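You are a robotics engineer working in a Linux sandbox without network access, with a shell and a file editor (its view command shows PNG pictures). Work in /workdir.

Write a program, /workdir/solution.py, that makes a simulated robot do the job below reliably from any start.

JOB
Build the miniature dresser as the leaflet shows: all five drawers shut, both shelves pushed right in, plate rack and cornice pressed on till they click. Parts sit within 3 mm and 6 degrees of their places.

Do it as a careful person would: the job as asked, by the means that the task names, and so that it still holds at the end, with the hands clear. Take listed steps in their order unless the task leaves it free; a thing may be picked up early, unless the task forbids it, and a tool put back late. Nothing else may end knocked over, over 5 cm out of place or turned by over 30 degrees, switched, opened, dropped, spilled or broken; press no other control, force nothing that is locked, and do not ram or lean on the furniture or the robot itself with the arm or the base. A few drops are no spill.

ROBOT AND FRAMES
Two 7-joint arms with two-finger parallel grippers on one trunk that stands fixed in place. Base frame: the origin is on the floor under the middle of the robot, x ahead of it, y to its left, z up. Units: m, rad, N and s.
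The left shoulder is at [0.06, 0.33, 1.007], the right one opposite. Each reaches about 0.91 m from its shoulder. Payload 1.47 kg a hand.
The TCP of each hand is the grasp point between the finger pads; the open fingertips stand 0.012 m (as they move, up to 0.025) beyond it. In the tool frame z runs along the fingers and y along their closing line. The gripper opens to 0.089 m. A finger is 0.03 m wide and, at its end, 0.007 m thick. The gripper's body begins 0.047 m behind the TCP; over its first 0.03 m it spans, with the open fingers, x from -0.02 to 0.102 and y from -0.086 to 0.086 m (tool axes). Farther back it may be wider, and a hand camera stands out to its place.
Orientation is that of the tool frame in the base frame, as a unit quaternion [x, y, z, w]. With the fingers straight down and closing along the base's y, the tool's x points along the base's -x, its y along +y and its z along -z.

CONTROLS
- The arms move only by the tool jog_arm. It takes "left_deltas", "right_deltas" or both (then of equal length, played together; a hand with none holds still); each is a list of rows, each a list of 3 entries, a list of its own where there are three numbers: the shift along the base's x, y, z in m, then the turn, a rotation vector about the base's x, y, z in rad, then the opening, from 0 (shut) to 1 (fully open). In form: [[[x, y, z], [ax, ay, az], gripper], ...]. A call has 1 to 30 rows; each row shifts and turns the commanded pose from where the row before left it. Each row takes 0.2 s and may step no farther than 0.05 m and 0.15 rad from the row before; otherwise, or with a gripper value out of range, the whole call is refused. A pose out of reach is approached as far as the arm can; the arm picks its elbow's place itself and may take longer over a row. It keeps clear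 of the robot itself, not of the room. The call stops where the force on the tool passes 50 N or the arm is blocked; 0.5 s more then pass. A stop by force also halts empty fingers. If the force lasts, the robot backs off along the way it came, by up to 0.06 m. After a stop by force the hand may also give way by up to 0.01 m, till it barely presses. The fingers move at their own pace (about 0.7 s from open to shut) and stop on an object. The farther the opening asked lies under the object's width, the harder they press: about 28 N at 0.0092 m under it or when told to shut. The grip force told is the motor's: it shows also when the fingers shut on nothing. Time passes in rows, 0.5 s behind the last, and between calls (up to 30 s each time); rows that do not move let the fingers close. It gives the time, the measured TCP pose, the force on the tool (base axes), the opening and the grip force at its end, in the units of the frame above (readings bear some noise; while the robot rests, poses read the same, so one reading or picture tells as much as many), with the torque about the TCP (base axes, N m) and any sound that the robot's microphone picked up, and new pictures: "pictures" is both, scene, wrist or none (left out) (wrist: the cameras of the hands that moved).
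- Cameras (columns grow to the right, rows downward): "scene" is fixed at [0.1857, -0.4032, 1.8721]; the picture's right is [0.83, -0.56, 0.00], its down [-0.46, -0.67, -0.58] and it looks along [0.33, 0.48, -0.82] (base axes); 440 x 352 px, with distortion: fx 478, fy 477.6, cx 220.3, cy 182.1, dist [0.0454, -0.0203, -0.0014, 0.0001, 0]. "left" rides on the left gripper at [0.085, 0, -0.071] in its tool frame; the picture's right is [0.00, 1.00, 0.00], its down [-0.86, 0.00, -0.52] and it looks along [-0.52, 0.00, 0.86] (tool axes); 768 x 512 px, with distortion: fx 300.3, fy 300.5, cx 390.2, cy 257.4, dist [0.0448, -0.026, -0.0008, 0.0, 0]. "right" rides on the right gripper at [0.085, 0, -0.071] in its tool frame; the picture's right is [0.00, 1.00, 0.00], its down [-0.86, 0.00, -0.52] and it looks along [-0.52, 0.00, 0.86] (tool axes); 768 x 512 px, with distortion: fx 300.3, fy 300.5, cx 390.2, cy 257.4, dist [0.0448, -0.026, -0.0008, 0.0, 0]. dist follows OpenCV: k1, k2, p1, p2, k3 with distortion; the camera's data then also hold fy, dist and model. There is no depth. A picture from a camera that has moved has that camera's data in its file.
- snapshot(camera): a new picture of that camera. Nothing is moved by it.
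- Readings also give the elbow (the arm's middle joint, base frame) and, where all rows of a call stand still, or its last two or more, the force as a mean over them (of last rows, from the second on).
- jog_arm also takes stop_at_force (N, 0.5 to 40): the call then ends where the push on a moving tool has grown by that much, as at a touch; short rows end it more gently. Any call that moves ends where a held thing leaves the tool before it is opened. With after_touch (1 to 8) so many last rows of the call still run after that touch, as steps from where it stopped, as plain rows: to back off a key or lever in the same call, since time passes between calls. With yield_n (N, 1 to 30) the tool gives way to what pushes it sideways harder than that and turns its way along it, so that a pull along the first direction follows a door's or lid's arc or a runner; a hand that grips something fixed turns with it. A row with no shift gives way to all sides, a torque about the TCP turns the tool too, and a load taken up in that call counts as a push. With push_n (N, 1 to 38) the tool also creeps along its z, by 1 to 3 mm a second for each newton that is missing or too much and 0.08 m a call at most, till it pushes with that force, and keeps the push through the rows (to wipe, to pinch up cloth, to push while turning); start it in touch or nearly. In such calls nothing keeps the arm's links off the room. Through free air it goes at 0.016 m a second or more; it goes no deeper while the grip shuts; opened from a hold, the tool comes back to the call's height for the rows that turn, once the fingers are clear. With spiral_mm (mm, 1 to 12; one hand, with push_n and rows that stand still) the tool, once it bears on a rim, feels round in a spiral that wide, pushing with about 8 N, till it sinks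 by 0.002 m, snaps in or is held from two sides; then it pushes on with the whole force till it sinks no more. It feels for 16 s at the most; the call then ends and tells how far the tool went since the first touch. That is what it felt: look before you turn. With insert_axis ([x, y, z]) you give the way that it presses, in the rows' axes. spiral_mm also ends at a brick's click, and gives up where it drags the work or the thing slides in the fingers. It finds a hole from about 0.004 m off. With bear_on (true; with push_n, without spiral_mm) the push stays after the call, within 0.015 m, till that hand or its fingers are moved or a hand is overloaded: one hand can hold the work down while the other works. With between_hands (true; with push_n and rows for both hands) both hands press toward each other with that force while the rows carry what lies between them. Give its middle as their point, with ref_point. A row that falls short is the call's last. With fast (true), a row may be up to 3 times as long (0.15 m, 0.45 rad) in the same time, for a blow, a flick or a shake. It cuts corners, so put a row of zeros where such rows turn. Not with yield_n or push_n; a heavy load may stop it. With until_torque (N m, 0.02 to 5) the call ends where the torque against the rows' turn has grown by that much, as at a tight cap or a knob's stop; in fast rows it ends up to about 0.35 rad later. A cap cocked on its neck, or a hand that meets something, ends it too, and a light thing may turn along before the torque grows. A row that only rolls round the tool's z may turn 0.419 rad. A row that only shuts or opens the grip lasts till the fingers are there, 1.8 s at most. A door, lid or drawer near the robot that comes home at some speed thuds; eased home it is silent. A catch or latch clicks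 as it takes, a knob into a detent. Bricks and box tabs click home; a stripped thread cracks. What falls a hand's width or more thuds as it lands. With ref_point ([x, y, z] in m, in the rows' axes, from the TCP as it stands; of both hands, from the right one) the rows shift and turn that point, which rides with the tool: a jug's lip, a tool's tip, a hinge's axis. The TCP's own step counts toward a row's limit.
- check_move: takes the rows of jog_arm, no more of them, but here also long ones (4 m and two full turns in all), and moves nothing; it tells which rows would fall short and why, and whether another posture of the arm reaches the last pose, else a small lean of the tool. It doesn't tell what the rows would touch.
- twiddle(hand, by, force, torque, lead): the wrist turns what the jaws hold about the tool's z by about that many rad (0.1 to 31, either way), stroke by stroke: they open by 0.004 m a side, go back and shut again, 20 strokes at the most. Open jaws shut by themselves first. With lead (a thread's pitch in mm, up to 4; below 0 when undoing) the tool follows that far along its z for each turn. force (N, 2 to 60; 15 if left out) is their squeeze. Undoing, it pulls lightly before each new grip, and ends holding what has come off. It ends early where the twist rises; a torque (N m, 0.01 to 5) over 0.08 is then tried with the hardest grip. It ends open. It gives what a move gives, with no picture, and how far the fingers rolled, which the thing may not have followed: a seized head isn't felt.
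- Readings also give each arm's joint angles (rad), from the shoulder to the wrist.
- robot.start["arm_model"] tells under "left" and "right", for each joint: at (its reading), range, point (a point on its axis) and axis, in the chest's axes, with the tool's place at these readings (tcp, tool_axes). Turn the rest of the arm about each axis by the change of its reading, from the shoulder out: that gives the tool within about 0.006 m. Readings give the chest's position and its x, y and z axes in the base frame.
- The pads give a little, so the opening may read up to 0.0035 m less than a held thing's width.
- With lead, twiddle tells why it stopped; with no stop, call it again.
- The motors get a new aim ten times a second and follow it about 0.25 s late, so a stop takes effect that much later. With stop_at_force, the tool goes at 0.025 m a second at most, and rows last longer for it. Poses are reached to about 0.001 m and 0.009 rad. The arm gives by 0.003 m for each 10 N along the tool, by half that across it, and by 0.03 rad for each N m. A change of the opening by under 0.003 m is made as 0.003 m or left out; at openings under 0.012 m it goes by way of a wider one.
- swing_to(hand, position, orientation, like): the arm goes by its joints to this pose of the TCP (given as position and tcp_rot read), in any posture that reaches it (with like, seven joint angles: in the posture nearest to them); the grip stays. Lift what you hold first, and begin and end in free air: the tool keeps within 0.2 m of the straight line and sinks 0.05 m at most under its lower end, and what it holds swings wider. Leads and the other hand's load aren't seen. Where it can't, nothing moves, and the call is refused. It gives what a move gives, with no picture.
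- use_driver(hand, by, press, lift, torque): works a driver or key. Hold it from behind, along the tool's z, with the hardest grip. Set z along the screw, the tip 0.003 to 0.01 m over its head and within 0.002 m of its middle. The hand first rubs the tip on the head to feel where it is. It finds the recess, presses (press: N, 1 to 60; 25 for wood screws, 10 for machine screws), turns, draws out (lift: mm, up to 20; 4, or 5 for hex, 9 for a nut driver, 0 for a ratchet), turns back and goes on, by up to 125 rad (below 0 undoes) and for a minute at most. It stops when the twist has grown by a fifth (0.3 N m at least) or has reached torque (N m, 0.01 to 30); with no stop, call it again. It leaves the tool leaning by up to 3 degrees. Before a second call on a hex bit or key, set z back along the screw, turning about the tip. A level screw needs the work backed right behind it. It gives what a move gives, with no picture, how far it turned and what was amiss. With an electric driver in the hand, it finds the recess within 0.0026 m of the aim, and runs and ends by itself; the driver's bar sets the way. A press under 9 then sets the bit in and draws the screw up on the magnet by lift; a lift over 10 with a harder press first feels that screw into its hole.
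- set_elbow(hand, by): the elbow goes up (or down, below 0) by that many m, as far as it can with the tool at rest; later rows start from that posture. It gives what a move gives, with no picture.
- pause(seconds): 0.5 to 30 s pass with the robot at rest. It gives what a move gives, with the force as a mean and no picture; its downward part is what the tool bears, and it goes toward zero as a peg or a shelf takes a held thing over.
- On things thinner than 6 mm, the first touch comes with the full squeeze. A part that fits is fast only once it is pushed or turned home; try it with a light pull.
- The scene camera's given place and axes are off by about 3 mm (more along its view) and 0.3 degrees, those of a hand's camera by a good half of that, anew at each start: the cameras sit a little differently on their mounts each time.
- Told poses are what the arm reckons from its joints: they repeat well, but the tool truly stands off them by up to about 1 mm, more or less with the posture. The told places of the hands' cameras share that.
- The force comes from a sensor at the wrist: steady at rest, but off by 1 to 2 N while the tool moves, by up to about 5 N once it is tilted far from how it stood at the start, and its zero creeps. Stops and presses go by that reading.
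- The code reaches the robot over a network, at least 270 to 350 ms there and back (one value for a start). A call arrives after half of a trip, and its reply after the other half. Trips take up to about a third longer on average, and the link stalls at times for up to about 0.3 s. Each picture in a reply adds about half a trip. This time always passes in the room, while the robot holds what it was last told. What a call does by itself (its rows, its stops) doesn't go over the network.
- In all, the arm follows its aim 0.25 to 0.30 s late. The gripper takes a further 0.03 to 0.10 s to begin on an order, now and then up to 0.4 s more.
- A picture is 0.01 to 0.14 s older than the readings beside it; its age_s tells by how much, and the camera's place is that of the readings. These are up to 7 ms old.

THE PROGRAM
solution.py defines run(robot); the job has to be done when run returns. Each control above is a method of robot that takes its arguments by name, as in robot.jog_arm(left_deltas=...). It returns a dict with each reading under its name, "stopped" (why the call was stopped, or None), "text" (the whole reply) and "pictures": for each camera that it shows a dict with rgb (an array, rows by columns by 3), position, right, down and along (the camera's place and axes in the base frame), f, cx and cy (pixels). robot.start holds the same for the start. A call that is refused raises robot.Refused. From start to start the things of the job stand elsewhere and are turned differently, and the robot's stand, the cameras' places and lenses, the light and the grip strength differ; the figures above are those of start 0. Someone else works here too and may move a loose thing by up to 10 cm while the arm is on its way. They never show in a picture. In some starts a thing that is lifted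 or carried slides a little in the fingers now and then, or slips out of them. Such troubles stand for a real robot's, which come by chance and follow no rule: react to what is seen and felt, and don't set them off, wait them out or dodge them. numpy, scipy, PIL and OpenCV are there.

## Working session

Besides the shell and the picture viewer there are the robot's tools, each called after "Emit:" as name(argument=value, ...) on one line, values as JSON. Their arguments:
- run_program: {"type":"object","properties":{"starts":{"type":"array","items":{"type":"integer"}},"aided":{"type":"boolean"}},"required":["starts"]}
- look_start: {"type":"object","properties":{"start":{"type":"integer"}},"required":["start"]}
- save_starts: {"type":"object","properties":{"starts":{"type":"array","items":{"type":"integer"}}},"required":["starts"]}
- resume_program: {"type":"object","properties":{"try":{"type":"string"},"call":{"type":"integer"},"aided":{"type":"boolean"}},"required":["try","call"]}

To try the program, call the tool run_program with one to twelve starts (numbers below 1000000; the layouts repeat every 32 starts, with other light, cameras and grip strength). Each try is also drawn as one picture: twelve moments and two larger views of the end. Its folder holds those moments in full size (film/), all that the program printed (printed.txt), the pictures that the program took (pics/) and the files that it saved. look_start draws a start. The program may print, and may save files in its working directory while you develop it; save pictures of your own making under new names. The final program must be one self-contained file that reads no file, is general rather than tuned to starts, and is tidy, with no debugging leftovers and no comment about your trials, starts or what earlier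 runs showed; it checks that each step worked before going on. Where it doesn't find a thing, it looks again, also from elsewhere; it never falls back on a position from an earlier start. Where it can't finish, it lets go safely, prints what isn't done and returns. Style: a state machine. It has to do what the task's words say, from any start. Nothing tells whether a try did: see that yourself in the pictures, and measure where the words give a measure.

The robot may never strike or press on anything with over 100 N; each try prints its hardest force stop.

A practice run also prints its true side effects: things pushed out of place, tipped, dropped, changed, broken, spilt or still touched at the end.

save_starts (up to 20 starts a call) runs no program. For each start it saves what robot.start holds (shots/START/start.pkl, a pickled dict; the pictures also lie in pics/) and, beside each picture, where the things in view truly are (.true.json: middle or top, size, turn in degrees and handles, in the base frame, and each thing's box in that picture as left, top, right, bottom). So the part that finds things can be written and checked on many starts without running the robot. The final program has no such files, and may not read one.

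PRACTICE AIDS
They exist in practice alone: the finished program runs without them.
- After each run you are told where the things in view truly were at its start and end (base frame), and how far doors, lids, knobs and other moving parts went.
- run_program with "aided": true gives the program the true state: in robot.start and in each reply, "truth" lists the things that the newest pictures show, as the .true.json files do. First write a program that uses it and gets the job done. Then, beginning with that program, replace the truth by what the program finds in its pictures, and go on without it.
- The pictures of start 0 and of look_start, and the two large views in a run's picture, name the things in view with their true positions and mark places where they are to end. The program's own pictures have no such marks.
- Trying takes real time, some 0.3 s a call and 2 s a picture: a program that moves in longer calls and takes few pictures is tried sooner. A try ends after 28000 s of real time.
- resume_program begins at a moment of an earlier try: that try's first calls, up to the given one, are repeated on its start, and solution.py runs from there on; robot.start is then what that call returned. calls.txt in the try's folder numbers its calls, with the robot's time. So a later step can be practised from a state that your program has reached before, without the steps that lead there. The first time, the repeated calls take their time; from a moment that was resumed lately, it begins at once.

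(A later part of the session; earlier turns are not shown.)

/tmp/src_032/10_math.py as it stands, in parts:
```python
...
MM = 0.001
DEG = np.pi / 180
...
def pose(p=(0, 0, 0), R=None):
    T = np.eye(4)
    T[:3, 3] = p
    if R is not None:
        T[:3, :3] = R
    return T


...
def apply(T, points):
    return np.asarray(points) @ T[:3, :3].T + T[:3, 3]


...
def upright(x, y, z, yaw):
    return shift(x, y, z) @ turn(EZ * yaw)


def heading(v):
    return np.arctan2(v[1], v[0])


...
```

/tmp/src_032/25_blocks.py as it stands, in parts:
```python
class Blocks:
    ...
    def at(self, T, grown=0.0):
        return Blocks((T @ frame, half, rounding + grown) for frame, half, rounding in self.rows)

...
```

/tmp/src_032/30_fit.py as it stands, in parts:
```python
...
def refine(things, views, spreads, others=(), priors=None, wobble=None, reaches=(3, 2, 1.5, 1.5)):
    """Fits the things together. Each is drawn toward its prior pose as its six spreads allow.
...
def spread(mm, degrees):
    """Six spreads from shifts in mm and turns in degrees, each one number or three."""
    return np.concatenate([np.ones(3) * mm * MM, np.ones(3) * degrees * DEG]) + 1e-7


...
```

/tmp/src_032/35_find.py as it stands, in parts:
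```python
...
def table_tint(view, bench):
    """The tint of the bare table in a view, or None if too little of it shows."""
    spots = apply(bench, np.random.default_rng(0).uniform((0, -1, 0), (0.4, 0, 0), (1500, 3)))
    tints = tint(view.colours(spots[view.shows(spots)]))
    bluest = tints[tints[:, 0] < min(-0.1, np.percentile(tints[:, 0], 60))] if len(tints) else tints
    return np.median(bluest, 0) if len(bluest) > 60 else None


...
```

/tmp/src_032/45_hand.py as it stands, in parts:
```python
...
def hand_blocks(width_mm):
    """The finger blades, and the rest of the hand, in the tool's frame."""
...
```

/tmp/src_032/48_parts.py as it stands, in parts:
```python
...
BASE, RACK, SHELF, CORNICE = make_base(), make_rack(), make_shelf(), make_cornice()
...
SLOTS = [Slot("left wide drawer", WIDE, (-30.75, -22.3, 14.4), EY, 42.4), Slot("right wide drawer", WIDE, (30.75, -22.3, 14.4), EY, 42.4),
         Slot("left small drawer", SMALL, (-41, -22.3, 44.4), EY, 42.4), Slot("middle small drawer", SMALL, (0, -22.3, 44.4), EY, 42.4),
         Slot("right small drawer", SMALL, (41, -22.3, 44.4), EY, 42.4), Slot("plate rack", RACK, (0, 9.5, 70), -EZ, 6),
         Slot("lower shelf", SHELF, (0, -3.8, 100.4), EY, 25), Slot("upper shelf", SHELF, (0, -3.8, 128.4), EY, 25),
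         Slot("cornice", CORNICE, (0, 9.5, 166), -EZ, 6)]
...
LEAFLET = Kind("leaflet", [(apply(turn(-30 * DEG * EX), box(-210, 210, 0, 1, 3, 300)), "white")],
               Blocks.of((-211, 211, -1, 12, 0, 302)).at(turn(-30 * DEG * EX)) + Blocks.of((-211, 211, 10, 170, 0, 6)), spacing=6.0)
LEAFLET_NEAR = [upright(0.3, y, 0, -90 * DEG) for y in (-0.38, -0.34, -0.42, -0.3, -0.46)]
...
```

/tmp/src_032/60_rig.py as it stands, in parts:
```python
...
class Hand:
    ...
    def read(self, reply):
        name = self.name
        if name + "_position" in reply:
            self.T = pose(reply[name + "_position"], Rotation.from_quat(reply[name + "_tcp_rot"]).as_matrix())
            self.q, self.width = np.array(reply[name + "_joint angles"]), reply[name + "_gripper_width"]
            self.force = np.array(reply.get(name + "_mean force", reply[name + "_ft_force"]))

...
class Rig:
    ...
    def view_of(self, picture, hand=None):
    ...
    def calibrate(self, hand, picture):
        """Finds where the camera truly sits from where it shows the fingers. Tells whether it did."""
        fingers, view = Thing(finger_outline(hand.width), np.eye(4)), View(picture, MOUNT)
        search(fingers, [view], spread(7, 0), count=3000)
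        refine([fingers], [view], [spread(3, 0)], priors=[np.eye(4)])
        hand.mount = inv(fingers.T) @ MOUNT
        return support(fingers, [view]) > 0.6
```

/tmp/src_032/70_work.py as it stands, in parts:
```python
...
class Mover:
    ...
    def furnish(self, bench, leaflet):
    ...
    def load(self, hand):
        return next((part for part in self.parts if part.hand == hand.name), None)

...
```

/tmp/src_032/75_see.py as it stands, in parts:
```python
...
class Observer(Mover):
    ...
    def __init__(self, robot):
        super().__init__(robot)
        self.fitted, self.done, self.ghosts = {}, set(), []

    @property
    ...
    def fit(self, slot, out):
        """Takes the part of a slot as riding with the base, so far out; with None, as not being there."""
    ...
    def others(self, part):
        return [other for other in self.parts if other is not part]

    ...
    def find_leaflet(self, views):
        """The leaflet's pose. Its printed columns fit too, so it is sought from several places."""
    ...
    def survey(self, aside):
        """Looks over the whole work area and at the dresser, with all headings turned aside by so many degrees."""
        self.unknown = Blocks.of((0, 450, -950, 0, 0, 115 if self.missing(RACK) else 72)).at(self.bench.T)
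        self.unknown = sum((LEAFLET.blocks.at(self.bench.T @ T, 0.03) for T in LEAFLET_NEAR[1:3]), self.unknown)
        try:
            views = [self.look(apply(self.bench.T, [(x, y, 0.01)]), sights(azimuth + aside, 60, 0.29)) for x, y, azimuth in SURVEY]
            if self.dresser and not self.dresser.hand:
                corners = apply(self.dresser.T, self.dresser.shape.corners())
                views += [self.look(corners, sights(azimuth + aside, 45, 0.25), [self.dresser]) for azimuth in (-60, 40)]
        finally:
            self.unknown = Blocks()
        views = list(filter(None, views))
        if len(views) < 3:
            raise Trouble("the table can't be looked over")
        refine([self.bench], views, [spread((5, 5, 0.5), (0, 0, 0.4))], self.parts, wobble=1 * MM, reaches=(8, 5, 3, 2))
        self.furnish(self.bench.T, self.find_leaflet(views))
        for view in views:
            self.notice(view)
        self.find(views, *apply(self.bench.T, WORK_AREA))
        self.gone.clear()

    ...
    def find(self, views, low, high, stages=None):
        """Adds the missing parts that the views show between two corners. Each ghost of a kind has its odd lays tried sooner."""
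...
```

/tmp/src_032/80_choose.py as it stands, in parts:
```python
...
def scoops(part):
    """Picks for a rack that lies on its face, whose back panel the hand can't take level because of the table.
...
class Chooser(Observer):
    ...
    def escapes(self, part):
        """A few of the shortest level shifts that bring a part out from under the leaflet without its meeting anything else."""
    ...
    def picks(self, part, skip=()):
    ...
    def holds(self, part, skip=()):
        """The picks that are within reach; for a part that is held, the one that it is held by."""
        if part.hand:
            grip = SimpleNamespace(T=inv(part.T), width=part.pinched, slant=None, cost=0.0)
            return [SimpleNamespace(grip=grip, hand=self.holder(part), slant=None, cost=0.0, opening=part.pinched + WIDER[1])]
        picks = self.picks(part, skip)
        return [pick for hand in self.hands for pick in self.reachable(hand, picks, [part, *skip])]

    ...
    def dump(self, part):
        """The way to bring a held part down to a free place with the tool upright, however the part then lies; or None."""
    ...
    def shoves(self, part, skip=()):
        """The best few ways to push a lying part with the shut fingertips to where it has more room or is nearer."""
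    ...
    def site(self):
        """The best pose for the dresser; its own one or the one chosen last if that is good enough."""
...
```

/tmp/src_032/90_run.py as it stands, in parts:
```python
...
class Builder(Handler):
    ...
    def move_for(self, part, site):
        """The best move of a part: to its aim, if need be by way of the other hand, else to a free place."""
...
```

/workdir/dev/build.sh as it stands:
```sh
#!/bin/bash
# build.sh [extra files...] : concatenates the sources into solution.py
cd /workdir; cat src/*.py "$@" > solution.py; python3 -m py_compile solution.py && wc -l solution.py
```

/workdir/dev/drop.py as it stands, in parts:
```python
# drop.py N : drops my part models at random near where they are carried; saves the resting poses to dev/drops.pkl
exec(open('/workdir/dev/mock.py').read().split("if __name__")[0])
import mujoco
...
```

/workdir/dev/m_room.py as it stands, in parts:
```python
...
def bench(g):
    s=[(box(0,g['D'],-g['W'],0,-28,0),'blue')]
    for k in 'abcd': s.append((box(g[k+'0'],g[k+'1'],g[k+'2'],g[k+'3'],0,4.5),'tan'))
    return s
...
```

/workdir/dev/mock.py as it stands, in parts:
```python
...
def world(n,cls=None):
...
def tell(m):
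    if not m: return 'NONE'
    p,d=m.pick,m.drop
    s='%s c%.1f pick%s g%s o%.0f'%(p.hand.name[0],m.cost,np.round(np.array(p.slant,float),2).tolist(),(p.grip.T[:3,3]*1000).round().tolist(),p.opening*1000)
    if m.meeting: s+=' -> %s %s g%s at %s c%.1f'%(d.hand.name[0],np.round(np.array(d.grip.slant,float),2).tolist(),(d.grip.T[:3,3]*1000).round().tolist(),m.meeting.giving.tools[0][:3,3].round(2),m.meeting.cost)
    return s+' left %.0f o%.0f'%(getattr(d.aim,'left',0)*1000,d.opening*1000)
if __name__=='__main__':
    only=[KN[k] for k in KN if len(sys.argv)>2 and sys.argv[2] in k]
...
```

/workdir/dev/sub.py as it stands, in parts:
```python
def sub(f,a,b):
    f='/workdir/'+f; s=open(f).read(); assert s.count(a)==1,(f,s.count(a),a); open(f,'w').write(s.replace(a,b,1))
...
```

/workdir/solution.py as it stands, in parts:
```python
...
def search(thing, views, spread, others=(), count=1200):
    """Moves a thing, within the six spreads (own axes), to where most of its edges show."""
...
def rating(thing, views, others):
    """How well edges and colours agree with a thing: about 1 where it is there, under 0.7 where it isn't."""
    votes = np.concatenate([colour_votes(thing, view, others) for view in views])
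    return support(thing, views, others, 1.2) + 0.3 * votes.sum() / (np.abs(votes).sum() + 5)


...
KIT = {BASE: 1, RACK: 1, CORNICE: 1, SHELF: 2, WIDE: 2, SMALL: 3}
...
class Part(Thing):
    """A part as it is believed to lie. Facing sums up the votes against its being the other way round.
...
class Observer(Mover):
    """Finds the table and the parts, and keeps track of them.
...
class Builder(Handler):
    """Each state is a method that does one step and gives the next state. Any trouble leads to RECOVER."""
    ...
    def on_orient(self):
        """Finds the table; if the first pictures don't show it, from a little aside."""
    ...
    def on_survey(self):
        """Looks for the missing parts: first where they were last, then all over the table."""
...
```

```bash
cd /workdir; cat dev/core.py | head -20; cat > dev/t_1000.py <<'EOF'
exec(open('/workdir/dev/mock.py').read().split("if __name__")[0])
from PIL import Image
D='/workdir/runs/032_start1000/pics/'
def pic(n):
    d=json.load(open(D+n+'.json')); d['rgb']=np.array(Image.open(D+n+'.png').convert('RGB')); return d
w=world(8,Builder)
true=[p for p in w.parts if p.kind is RACK][0]
ps={c:pic('000_'+c) for c in('left','right','scene')}
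for h in w.hands: w.rig.calibrate(h,ps[h.name])
def view(n):
    h=w.rig.left if 'left' in n else w.rig.right
    v=w.rig.view_of(pic(n),h); v.screens=(hand_blocks(89)[0]+hand_blocks(89)[1]).at(h.T,0.8*MM) ; f=table_tint(v,w.bench.T); v.table=f if f is not None else np.array((-0.3,0.06)); return v
T0={h.name:h.T for h in w.hands}
vs=[view(n) for n in '003_left 008_left 012_left 016_right 020_right 024_right 029_right'.split()]
def sh(T): return T[:3,3].round(4),round(heading(T[:,0])/DEG,1),T[2,:3].round(3)
print('bench',sh(w.bench.T),'leaflet',sh(w.leaflet.T))
w.parts=[]
refine([w.bench], vs, [spread((5, 5, 0.5), (0, 0, 0.4))], w.parts, wobble=1 * MM, reaches=(8, 5, 3, 2))
w.furnish(w.bench.T,w.find_leaflet(vs))
print('bench',sh(w.bench.T),'leaflet',sh(w.leaflet.T))
w.parts=[p for p in world(8).parts if p.kind in (BASE,SHELF,CORNICE)]
for p in w.parts:
    if p.kind is BASE: p.T=upright(.619,.055,.765,-127*DEG)@pose(-BASE.shape.centre)
    if p.kind is CORNICE: p.T=upright(.732,.17,.739,-90*DEG)@pose(-CORNICE.shape.centre)
for s in SLOTS[:5]: w.fit(s,0.0); w.done.add(s)
v2=[view('397_right'),view('399_right')]
spot=np.array([.837,-.114,.73]); w.find(v2,spot-.17,spot+.17)
for h in w.hands: h.T=T0[h.name]
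r=[p for p in w.parts if p.kind is RACK][0]
print('rack',apply(r.T,r.shape.centre).round(4),sh(r.T),'true',sh(true.T))
pickle.dump((w.bench.T,w.leaflet.T,[(p.plain.name,p.T) for p in w.parts]),open('/tmp/st1000.pkl','wb'))
w.slot=SLOTS[5]
t=time.time(); print('escapes',w.escapes(r),'scoops',len(list(scoops(r))),'picks',len(w.picks(r)),'holds',len(w.holds(r)),time.time()-t)
print('skip others: picks',len(w.picks(r,w.others(r))),'holds',len(w.holds(r,w.others(r))))
t=time.time(); print('move',tell(w.move_for(r,w.site())),time.time()-t)
t=time.time(); print('shoves',len(w.shoves(r)),time.time()-t)
EOF
OMP_NUM_THREADS=1 timeout 200 python3 dev/t_1000.py; grep -a "found\|leaflet" runs/030_start40/log.txt runs/027_start8/log.txt | grep -o "('plate rack'[^)]*)\|leaflet.*" | cut -c1-200
```

```text
import pickle,glob,sys,time,json
for _f in sorted(glob.glob('/workdir/src/[1-9]*.py')): exec(compile(open(_f).read(),_f,'exec'))
np.set_printoptions(precision=4,suppress=True,linewidth=170)
def cam_of(p): return pose(p['position'],Rotation.from_matrix(np.column_stack([p['right'],p['down'],p['along']])).as_matrix())
def sheet(ims,cols,out='/workdir/dev/v/a.png'):
    ims=list(ims)
    while len(ims)%cols: ims.append(ims[0]*0)
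    cv2.imwrite(out,np.vstack([np.hstack(ims[i:i+cols]) for i in range(0,len(ims),cols)])[...,::-1])
def overlay(view,things,size=(760,400),pad=15,gamma=1.0,full=False,others=()):
    U=[Trace(t,view,[o for o in [*things,*others] if o is not t],5000).uv for t in things]
    U=np.vstack(U); H,W=view.image.shape[:2]
    if full or len(U)==0: lo,hi=np.array([0,0]),np.array([W,H])
    else: lo=np.clip(U.min(0)-pad,0,[W-8,H-8]).astype(int); hi=np.clip(U.max(0)+pad,8,[W,H]).astype(int)
    sc=min(size[0]/(hi[0]-lo[0]),size[1]/(hi[1]-lo[1]))
    im=(255*(np.clip(view.image,0,255)/255)**gamma).astype(np.uint8)
    im=cv2.resize(im[lo[1]:hi[1],lo[0]:hi[0]],None,fx=sc,fy=sc,interpolation=cv2.INTER_CUBIC)
    for u in (U-lo+0.5)*sc-0.5: cv2.circle(im,(int(u[0]*16),int(u[1]*16)),13,(255,0,0),-1,cv2.LINE_AA,4)
    im=np.ascontiguousarray(im[::-1,::-1])
    o=np.zeros((size[1],size[0],3),np.uint8); o[:im.shape[0],:im.shape[1]]=im[:size[1],:size[0]]
    return o
bench (array([0.48, 0.51, 0.73]), np.float64(0.0), array([0., 0., 1.])) leaflet (array([0.7704, 0.1366, 0.73  ]), np.float64(-88.0), array([0., 0., 1.]))
bench (array([0.4807, 0.5097, 0.7307]), np.float64(0.0), array([-0., -0.,  1.])) leaflet (array([0.7723, 0.136 , 0.7307]), np.float64(-88.0), array([-0., -0.,  1.]))
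rack [ 0.8373 -0.1142  0.7467] (array([ 0.8271, -0.0704,  0.747 ]), np.float64(13.1), array([ 0.028,  1.   , -0.006])) true (array([ 0.8269, -0.0702,  0.746 ]), np.float64(13.0), array([0., 1., 0.]))
escapes [array([ 0.01  , -0.0173,  0.    ]), array([-0.  , -0.03,  0.  ]), array([ 0.026, -0.015,  0.   ])] scoops 2464 picks 594 holds 242 11.771626472473145
skip others: picks 594 holds 242
move r c7.9 pick[1.0, 3.0, 5.5, 0.0, 0.79] g[-15.0, 12.0, 108.0] o29 -> l [1.0, 28.0, 4.19, 3.14] g[39.0, 0.0, 97.0] at [ 0.6  -0.16  0.91] c8.6 left 0 o44 12.692915678024292
shoves 2 19.095885753631592
('plate rack', '(0.837 -0.114 0.744 y13 t90)
('plate rack', '(0.837 -0.115 0.746 y13 t90)
('plate rack', '(0.604 0.252 0.745 y51 t90)
```

```bash
cd /workdir; grep -n "LEAFLET" src/48_parts.py | head; grep -n "LEAFLET_NEAR" -A3 src/48_parts.py | head -12; cat src/*.py > solution.py; cat >> solution.py <<'EOF'


def run(robot):
    w = Builder(robot)
    w.on_orient()
    old = Observer.find_leaflet
    def fl(self, views):
        trials = [Part(LEAFLET, self.bench.T @ T) for T in LEAFLET_NEAR]
        for trial in trials:
            for reach in (spread((30, 40, 0), (0, 0, 7)), spread((15, 18, 0), (0, 0, 2))):
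                search(trial, views, reach, self.parts, 5000)
            refine([trial], views, [spread((5, 5, 0), (0, 0, 1))], self.parts, wobble=1 * MM)
            print("trial", trial.T[:3, 3].round(4), round(heading(trial.T[:, 0]) / DEG, 1), rating(trial, views, self.parts))
        import pickle
        pickle.dump(views, open("views.pkl", "wb"))
        return max(trials, key=lambda trial: rating(trial, views, self.parts)).T
    Observer.find_leaflet = fl
    w.on_survey()
    print("bench", w.bench.T[:3, 3].round(4), heading(w.bench.T[:, 0]) / DEG, "leaflet", w.leaflet.T[:3, 3].round(4), heading(w.leaflet.T[:, 0]) / DEG)
    for p in w.parts:
        print(p.kind.name, apply(p.T, p.shape.centre).round(4), round(heading(p.T[:, 0]) / DEG), p.T[2, :3].round(2))
        if p.kind is RACK:
            print("escapes", w.escapes(p), "picks", len(w.picks(p)), "holds", len(w.holds(p)))
EOF
```

```text
193:LEAFLET = Kind("leaflet", [(apply(turn(-30 * DEG * EX), box(-210, 210, 0, 1, 3, 300)), "white")],
195:LEAFLET_NEAR = [upright(0.3, y, 0, -90 * DEG) for y in (-0.38, -0.34, -0.42, -0.3, -0.46)]
195:LEAFLET_NEAR = [upright(0.3, y, 0, -90 * DEG) for y in (-0.38, -0.34, -0.42, -0.3, -0.46)]
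196-# The robot's stand, its mast and its head, and a ceiling that keeps the arms off the scene camera.
197-STAND = Blocks.of((-200, 170, -470, 470, 600, 745), (-145, -55, -45, 45, 745, 1500), (-170, 30, -90, 90, 1450, 1700),
198-                  (-1000, 1000, -1500, 1500, 1700, 1800))
```

Emit:
resume_program(try="032_start1000", call=0)

```text
refused: call: 1 to 440 in that try
```

```bash
cd /workdir; cp /tmp/solution_032.py solution.py
```

```text
(no output)
```

Emit:
save_starts(starts=[1000])

```text
shots/1000: start.pkl, pics/000_scene.true.json, pics/000_right.true.json, pics/000_left.true.json
```

```bash
cd /workdir; cat > dev/probe1000.py <<'EOF'


def run(robot):
    import pickle
    now = robot.start
    first = pickle.load(open("/workdir/shots/1000/start.pkl", "rb"))
    proxy = type("P", (), {"start": first, "__getattr__": lambda s, n: getattr(robot, n)})()
    w = Builder(proxy)
    w.on_orient()
    for h in w.hands:
        h.read(now); h.aim = h.T
    def fl(self, views):
        trials = [Part(LEAFLET, self.bench.T @ T) for T in LEAFLET_NEAR]
        for trial in trials:
            for reach in (spread((30, 40, 0), (0, 0, 7)), spread((15, 18, 0), (0, 0, 2))):
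                search(trial, views, reach, self.parts, 5000)
            refine([trial], views, [spread((5, 5, 0), (0, 0, 1))], self.parts, wobble=1 * MM)
            print("trial", trial.T[:3, 3].round(4), round(heading(trial.T[:, 0]) / DEG, 1), rating(trial, views, self.parts))
        return max(trials, key=lambda trial: rating(trial, views, self.parts)).T
    Observer.find_leaflet = fl
    w.on_survey()
    print("bench", w.bench.T[:3, 3].round(4), heading(w.bench.T[:, 0]) / DEG, "leaflet", w.leaflet.T[:3, 3].round(4), heading(w.leaflet.T[:, 0]) / DEG)
    for p in w.parts:
        print(p.kind.name, apply(p.T, p.shape.centre).round(4), round(heading(p.T[:, 0]) / DEG), p.T[2, :3].round(2))
        if p.kind is RACK:
            print("escapes", w.escapes(p), "picks", len(w.picks(p)), "holds", len(w.holds(p)))
EOF
dev/build.sh dev/probe1000.py; head -3 runs/032_start1000/calls.txt
```

```text
2954 solution.py
1 2.9 s swing_to
2 4.7 s swing_to
3 5.1 s snapshot
```

Emit:
resume_program(try="032_start1000", call=1)

```text
start 1000: the program ran to its end; ended at 53 s after 21 calls; force stops 0; side effects: none; picture: runs/034_start1000/film.png
truly, at the start (base frame, m): dresser base middle [0.664, 0.06, 0.765], turned 133.0 degrees; small dresser drawer middle [0.697, 0.364, 0.738], turned 11.0 degrees; small dresser drawer middle [0.686, 0.292, 0.738], turned -95.0 degrees; small dresser drawer middle [0.638, 0.187, 0.738], turned 1.0 degrees; wide dresser drawer middle [0.615, 0.417, 0.743], turned -148.0 degrees; wide dresser drawer middle [0.556, 0.245, 0.743], turned -32.0 degrees; dresser shelf middle [0.601, -0.115, 0.748], turned -90.0 degrees; dresser shelf middle [0.659, -0.115, 0.748], turned -90.0 degrees; plate rack middle [0.837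, -0.114, 0.746], turned 13.0 degrees; dresser cornice middle [0.525, -0.026, 0.739], turned -92.0 degrees; eared end slat middle [0.626, -0.269, 0.744], turned -90.0 degrees; door lever middle [0.339, 0.572, 1.021], turned to -0.0 degrees (shut 0.0, open 40.0); eared end slat middle [0.626, -0.305, 0.744], turned -90.0 degrees; eared end slat middle [0.626, -0.341, 0.744], turned -90.0 degrees; eared end slat middle [0.74, -0.269, 0.744], turned -90.0 degrees
truly, at the end (base frame, m): dresser base middle [0.664, 0.06, 0.765], turned 133.0 degrees; small dresser drawer middle [0.697, 0.364, 0.738], turned 11.0 degrees; small dresser drawer middle [0.686, 0.292, 0.738], turned -95.0 degrees; small dresser drawer middle [0.638, 0.187, 0.738], turned 1.0 degrees; wide dresser drawer middle [0.615, 0.417, 0.743], turned -148.0 degrees; wide dresser drawer middle [0.556, 0.245, 0.743], turned -32.0 degrees; dresser shelf middle [0.601, -0.115, 0.748], turned -90.0 degrees; dresser shelf middle [0.659, -0.115, 0.748], turned -90.0 degrees; plate rack middle [0.837, -0.114, 0.746], turned 13.0 degrees; dresser cornice middle [0.525, -0.026, 0.739], turned -92.0 degrees; eared end slat middle [0.626, -0.269, 0.744], turned -90.0 degrees; eared end slat middle [0.626, -0.305, 0.744], turned -90.0 degrees; eared end slat middle [0.626, -0.341, 0.744], turned -90.0 degrees; eared end slat middle [0.74, -0.269, 0.744], turned -90.0 degrees; eared end slat middle [0.74, -0.305, 0.744], turned -90.0 degrees; eared end slat middle [0.74, -0.341, 0.744], turned -90.0 degrees
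truly, parts that move: door lever turns from 0 (shut) to 40 (open) degrees: -0 at the start, -0 to -0 on the way, -0 at the end
trial [0.7721 0.1362 0.7306] -88.0 0.9045515033585425
trial [0.7722 0.1361 0.7306] -88.0 0.9063183363065652
trial [0.7855 0.0731 0.7306] -88.0 0.7175058319136717
trial [0.769  0.2456 0.7306] -88.0 0.7338621251282151
trial [0.7767 0.0267 0.7306] -88.0 0.7324146922774447
bench [0.4807 0.5108 0.7306] -0.013211574235117372 leaflet [0.7722 0.1361 0.7306] -87.9663799646149
small drawer [0.6857 0.2909 0.7387] -96 [0. 0. 1.]
small drawer [0.638  0.1855 0.7387] 1 [0. 0. 1.]
wide drawer [0.5556 0.244  0.7437] -32 [0. 0. 1.]
small drawer [0.6961 0.3626 0.7387] 10 [0. 0. 1.]
wide drawer [0.6154 0.4156 0.7437] -148 [0. 0. 1.]
base [0.6634 0.0586 0.7656] 133 [0. 0. 1.]
plate rack [ 0.8366 -0.1146  0.7469] 13 [ 0.03  1.   -0.  ]
escapes [array([ 0.01      , -0.01732051,  0.        ]), array([-5.5109106e-18, -3.0000000e-02,  0.0000000e+00]), array([ 0.02598076, -0.015     ,  0.        ])] picks 612 holds 253
shelf [ 0.6582 -0.1162  0.7505] -90 [0. 0. 1.]
```

```bash
cd /workdir; cp /tmp/solution_032.py solution.py
```

```text
(no output)
```

```bash
cd /workdir; cmp solution.py /tmp/solution_032.py; cat > dev/t_1000b.py <<'EOF'
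exec(open('/workdir/dev/t_1000.py').read().split("w.parts=[p for p in world(8)")[0])
first=w.leaflet.T
w.parts=[p for p in world(8).parts if p.kind is not CORNICE]
vs=[view(n) for n in '032_left 036_left 040_left 045_right 049_right 052_right 055_right 059_right 063_right'.split()]
for T in [w.bench.T@T for T in LEAFLET_NEAR]+[first]:
    trial=Part(LEAFLET,T)
    if T is not first:
        for reach in (spread((30, 40, 0), (0, 0, 7)), spread((15, 18, 0), (0, 0, 2))): search(trial, vs, reach, w.parts, 5000)
    refine([trial], vs, [spread((5, 5, 0), (0, 0, 1))], w.parts, wobble=1 * MM)
    print(sh(trial.T),rating(trial,vs,w.parts),flush=True)
print('again',sh(w.find_leaflet(vs)))
EOF
OMP_NUM_THREADS=1 timeout 150 python3 dev/t_1000b.py; head -70 runs/032_start1000/calls.txt | awk '{printf "%s:%s:%s  ", $1,$2,$4}'; grep -n "def search" -A28 src/30_fit.py
```

```text
bench (array([0.48, 0.51, 0.73]), np.float64(0.0), array([0., 0., 1.])) leaflet (array([0.7704, 0.1366, 0.73  ]), np.float64(-88.0), array([0., 0., 1.]))
bench (array([0.4807, 0.5097, 0.7307]), np.float64(0.0), array([-0., -0.,  1.])) leaflet (array([0.7723, 0.136 , 0.7307]), np.float64(-88.0), array([-0., -0.,  1.]))
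(array([0.7732, 0.1362, 0.7307]), np.float64(-88.0), array([0., 0., 1.])) 0.860814997707583
(array([0.7732, 0.1361, 0.7307]), np.float64(-88.0), array([ 0., -0.,  1.])) 0.8609497643725936
(array([0.7776, 0.057 , 0.7307]), np.float64(-88.1), array([-0.,  0.,  1.])) 0.8323843962897263
(array([0.7701, 0.2468, 0.7307]), np.float64(-88.1), array([0., 0., 1.])) 0.808848346270485
(array([0.7784, 0.0283, 0.7307]), np.float64(-88.1), array([ 0., -0.,  1.])) 0.9133134050734822
(array([0.7728, 0.1361, 0.7307]), np.float64(-87.9), array([-0., -0.,  1.])) 0.8294526208622321
again (array([0.7784, 0.0283, 0.7307]), np.float64(-88.1), array([ 0., -0.,  1.]))
1:2.9:swing_to  2:4.7:swing_to  3:5.1:snapshot  4:9.6:swing_to  5:13.6:swing_to  6:14.0:snapshot  7:18.1:swing_to  8:21.7:swing_to  9:22.2:snapshot  10:24.9:swing_to  11:27.2:swing_to  12:27.6:snapshot  13:31.6:swing_to  14:35.1:swing_to  15:35.5:snapshot  16:40.0:swing_to  17:44.1:swing_to  18:44.4:snapshot  19:47.6:swing_to  20:49.3:swing_to  21:51.1:swing_to  22:51.5:snapshot  23:83.7:swing_to  24:84.1:snapshot  25:88.3:swing_to  26:92.0:swing_to  27:92.3:snapshot  28:96.8:swing_to  29:100.6:swing_to  30:101.0:snapshot  31:103.2:swing_to  32:105.1:swing_to  33:108.0:swing_to  34:108.4:snapshot  35:113.1:swing_to  36:116.7:swing_to  37:117.1:snapshot  38:119.3:swing_to  39:121.0:swing_to  40:121.4:snapshot  41:124.2:swing_to  42:124.7:snapshot  43:128.5:swing_to  44:131.8:swing_to  45:132.1:snapshot  46:135.9:swing_to  47:139.1:swing_to  48:139.5:snapshot  49:171.3:jog_arm  50:174.8:swing_to  51:178.2:swing_to  52:179.9:swing_to  53:181.7:swing_to  54:182.0:snapshot  55:185.9:swing_to  56:187.7:jog_arm  57:188.0:snapshot  58:196.5:jog_arm  59:199.1:swing_to  60:199.4:snapshot  61:201.8:jog_arm  62:204.1:jog_arm  63:205.8:jog_arm  64:208.3:jog_arm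  65:209.6:jog_arm  66:209.9:snapshot  67:215.8:jog_arm  68:216.2:snapshot  69:219.0:jog_arm  70:220.7:jog_arm  138:def search(thing, views, spread, others=(), count=1200):
139-    """Moves a thing, within the six spreads (own axes), to where most of its edges show."""
140-    traces = traces_of(thing, views, others, max(120, 500 // len(views)))
141-    if not traces:
142-        return
143-    rates = np.vstack([trace.by_thing for trace in traces]) * spread
144-    weight = np.concatenate([trace.weight for trace in traces])
145-    scale = max(1.0, np.sqrt((rates ** 2).sum(1).mean()))
146-    reach = int(min(45, np.percentile(np.abs(rates).sum(1), 90) + 3))
147-    peaks = np.vstack([trace.edges(reach)[2] for trace in traces]).astype(np.float32)
148-    random = np.random.default_rng(0)
149-    steps = random.uniform(-1, 1, (count, 6))
150-    steps[0] = 0
151-    for blur in (0.16 * scale, 0.09 * scale, 0.04 * scale, 0.0):
152-        blur = max(blur, 0.8)
153-        table = peaks.copy()
154-        for k in range(1, min(int(5 * blur) + 1, peaks.shape[1])):
155-            fade = np.float32(np.exp(-0.5 * (k / 2 / blur) ** 2))
156-            table[:, k:] = np.maximum(table[:, k:], fade * peaks[:, :-k])
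157-            table[:, :-k] = np.maximum(table[:, :-k], fade * peaks[:, k:])
158-        table = (table - table.mean(1, keepdims=True)) * weight[:, None]
159-        cells = np.clip(np.rint(2 * (steps @ rates.T + reach)).astype(int), 0, table.shape[1] - 1)
160-        scores = table[np.arange(len(table)), cells].sum(1)
161-        best = steps[np.argsort(-scores)[:count // 30]]
162-        steps = np.clip(np.vstack([best, np.repeat(best, 20, 0) + random.normal(0, blur / scale, (20 * len(best), 6))]), -1.2, 1.2)
163-    thing.T = nudge(thing.T, best[0] * spread)
164-
165-
166-def slide(thing, views, others=(), reach=0.03):
```

```bash
cd /workdir; cat > /tmp/ed.py <<'EOF'
exec(open('/workdir/dev/sub.py').read())
sub('src/75_see.py', '''        self.fitted, self.done, self.ghosts = {}, set(), []
''', '''        self.fitted, self.done, self.ghosts, self.leaflet_found = {}, set(), [], False
''')
sub('src/75_see.py', '''        self.furnish(self.bench.T, self.find_leaflet(views))
''', '''        self.furnish(self.bench.T, self.leaflet.T if self.leaflet_found else self.find_leaflet(views))
        self.leaflet_found = True
''')
sub('src/75_see.py', '''"""Looks over the whole work area and at the dresser, with all headings turned aside by so many degrees."""''',
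'''"""Looks over the whole work area and at the dresser, with all headings turned aside by so many degrees.

        The leaflet is sought only once, as views turned aside can't tell its columns apart.
        """''')
EOF
python3 /tmp/ed.py; dev/build.sh; cp solution.py /tmp/solution_035.py; diff /tmp/solution_032.py solution.py
cat > dev/t_1000c.py <<'EOF'
exec(open('/workdir/dev/mock.py').read().split("if __name__")[0])
w=world(8,Builder); b,l,ps=pickle.load(open('/tmp/st1000.pkl','rb'))
K={k.name:k for k in KIT}; w.parts=[Part(K[n],T) for n,T in ps]
r=[p for p in w.parts if p.kind is RACK][0]
for L in (upright(.7784,.0283,.7307,-88.1*DEG),l):
    w.furnish(b,L); print(L[:2,3],'holds',len(w.holds(r,w.others(r))),flush=True)
EOF
OMP_NUM_THREADS=1 timeout 60 python3 dev/t_1000c.py
```

```text
2932 solution.py
1587c1587
<         self.fitted, self.done, self.ghosts = {}, set(), []
---
>         self.fitted, self.done, self.ghosts, self.leaflet_found = {}, set(), [], False
1658c1658,1661
<         """Looks over the whole work area and at the dresser, with all headings turned aside by so many degrees."""
---
>         """Looks over the whole work area and at the dresser, with all headings turned aside by so many degrees.
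> 
>         The leaflet is sought only once, as views turned aside can't tell its columns apart.
>         """
1672c1675,1676
<         self.furnish(self.bench.T, self.find_leaflet(views))
---
>         self.furnish(self.bench.T, self.leaflet.T if self.leaflet_found else self.find_leaflet(views))
>         self.leaflet_found = True
[0.7784 0.0283] holds 0
[0.7723 0.136 ] holds 242
```

Emit:
run_program(starts=[1000,1010])

```text
start 1000: the program ran to its end; ended at 1752 s after 710 calls; force stops 0; side effects: none; picture: runs/035_start1000/film.png
truly, at the start (base frame, m): dresser base middle [0.664, 0.06, 0.765], turned 133.0 degrees; small dresser drawer middle [0.697, 0.364, 0.738], turned 11.0 degrees; small dresser drawer middle [0.686, 0.292, 0.738], turned -95.0 degrees; small dresser drawer middle [0.638, 0.187, 0.738], turned 1.0 degrees; wide dresser drawer middle [0.615, 0.417, 0.743], turned -148.0 degrees; wide dresser drawer middle [0.556, 0.245, 0.743], turned -32.0 degrees; dresser shelf middle [0.601, -0.115, 0.748], turned -90.0 degrees; dresser shelf middle [0.659, -0.115, 0.748], turned -90.0 degrees; plate rack middle [0.837, -0.114, 0.746], turned 13.0 degrees; dresser cornice middle [0.525, -0.026, 0.739], turned -92.0 degrees; eared end slat middle [0.626, -0.269, 0.744], turned -90.0 degrees; door lever middle [0.339, 0.572, 1.021], turned to -0.0 degrees (shut 0.0, open 40.0); eared end slat middle [0.626, -0.305, 0.744], turned -90.0 degrees; eared end slat middle [0.626, -0.341, 0.744], turned -90.0 degrees; eared end slat middle [0.74, -0.269, 0.744], turned -90.0 degrees
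truly, at the end (base frame, m): dresser base middle [0.62, 0.054, 0.765], turned -125.0 degrees; small dresser drawer middle [0.593, 0.022, 0.782], turned -125.0 degrees; small dresser drawer middle [0.616, 0.056, 0.782], turned -125.0 degrees; small dresser drawer middle [0.639, 0.089, 0.782], turned -125.0 degrees; wide dresser drawer middle [0.599, 0.031, 0.757], turned -125.0 degrees; wide dresser drawer middle [0.634, 0.081, 0.757], turned -124.0 degrees; dresser shelf middle [0.626, 0.049, 0.864], turned -125.0 degrees; dresser shelf middle [0.626, 0.049, 0.836], turned -125.0 degrees; plate rack middle [0.627, 0.048, 0.845], turned -125.0 degrees; dresser cornice middle [0.625, 0.05, 0.9], turned -125.0 degrees; door lever middle [0.339, 0.572, 1.021], turned to -0.0 degrees (shut 0.0, open 40.0)
truly, parts that move: door lever turns from 0 (shut) to 40 (open) degrees: -0 at the start, -0 to -0 on the way, -0 at the end; door turns from 0 (shut) to 100 (open) degrees: 0 at the start, 0 to 0 on the way, 0 at the end
FETCH: the right hand didn't get hold of the shelf
FETCH: the right hand didn't get hold of the shelf
FETCH: the right hand didn't get hold of the shelf
The dresser is built.

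start 1010: the program ran to its end; ended at 1227 s after 554 calls; force stops 0; side effects: none; picture: runs/035_start1010/film.png
truly, at the start (base frame, m): dresser base middle [0.679, 0.098, 0.765], turned 6.0 degrees; small dresser drawer middle [0.655, 0.389, 0.738], turned 27.0 degrees; small dresser drawer middle [0.642, 0.302, 0.738], turned -84.0 degrees; small dresser drawer middle [0.713, 0.294, 0.738], turned -143.0 degrees; wide dresser drawer middle [0.566, 0.316, 0.743], turned 7.0 degrees; wide dresser drawer middle [0.65, 0.21, 0.743], turned -19.0 degrees; dresser shelf middle [0.599, -0.062, 0.748], turned -89.0 degrees; dresser shelf middle [0.659, -0.065, 0.748], turned -90.0 degrees; plate rack middle [0.766, -0.118, 0.744], turned -9.0 degrees; dresser cornice middle [0.524, -0.045, 0.739], turned -83.0 degrees; eared end slat middle [0.626, -0.219, 0.744], turned -90.0 degrees; eared end slat middle [0.626, -0.255, 0.744], turned -90.0 degrees
truly, at the end (base frame, m): dresser base middle [0.619, 0.092, 0.765], turned -125.0 degrees; small dresser drawer middle [0.592, 0.06, 0.782], turned -125.0 degrees; small dresser drawer middle [0.638, 0.128, 0.782], turned -124.0 degrees; small dresser drawer middle [0.615, 0.094, 0.782], turned -125.0 degrees; wide dresser drawer middle [0.598, 0.069, 0.757], turned -125.0 degrees; wide dresser drawer middle [0.633, 0.119, 0.757], turned -125.0 degrees; dresser shelf middle [0.625, 0.087, 0.836], turned -125.0 degrees; dresser shelf middle [0.626, 0.087, 0.864], turned -125.0 degrees; plate rack middle [0.626, 0.086, 0.845], turned -125.0 degrees; dresser cornice middle [0.624, 0.088, 0.9], turned -125.0 degrees
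truly, parts that move: door lever turns from 0 (shut) to 40 (open) degrees: -0 at the start, -0 to -0 on the way, -0 at the end; door turns from 0 (shut) to 100 (open) degrees: 0 at the start, 0 to 0 on the way, 0 at the end
FETCH: the small drawer isn't where it was
The dresser is built.
```

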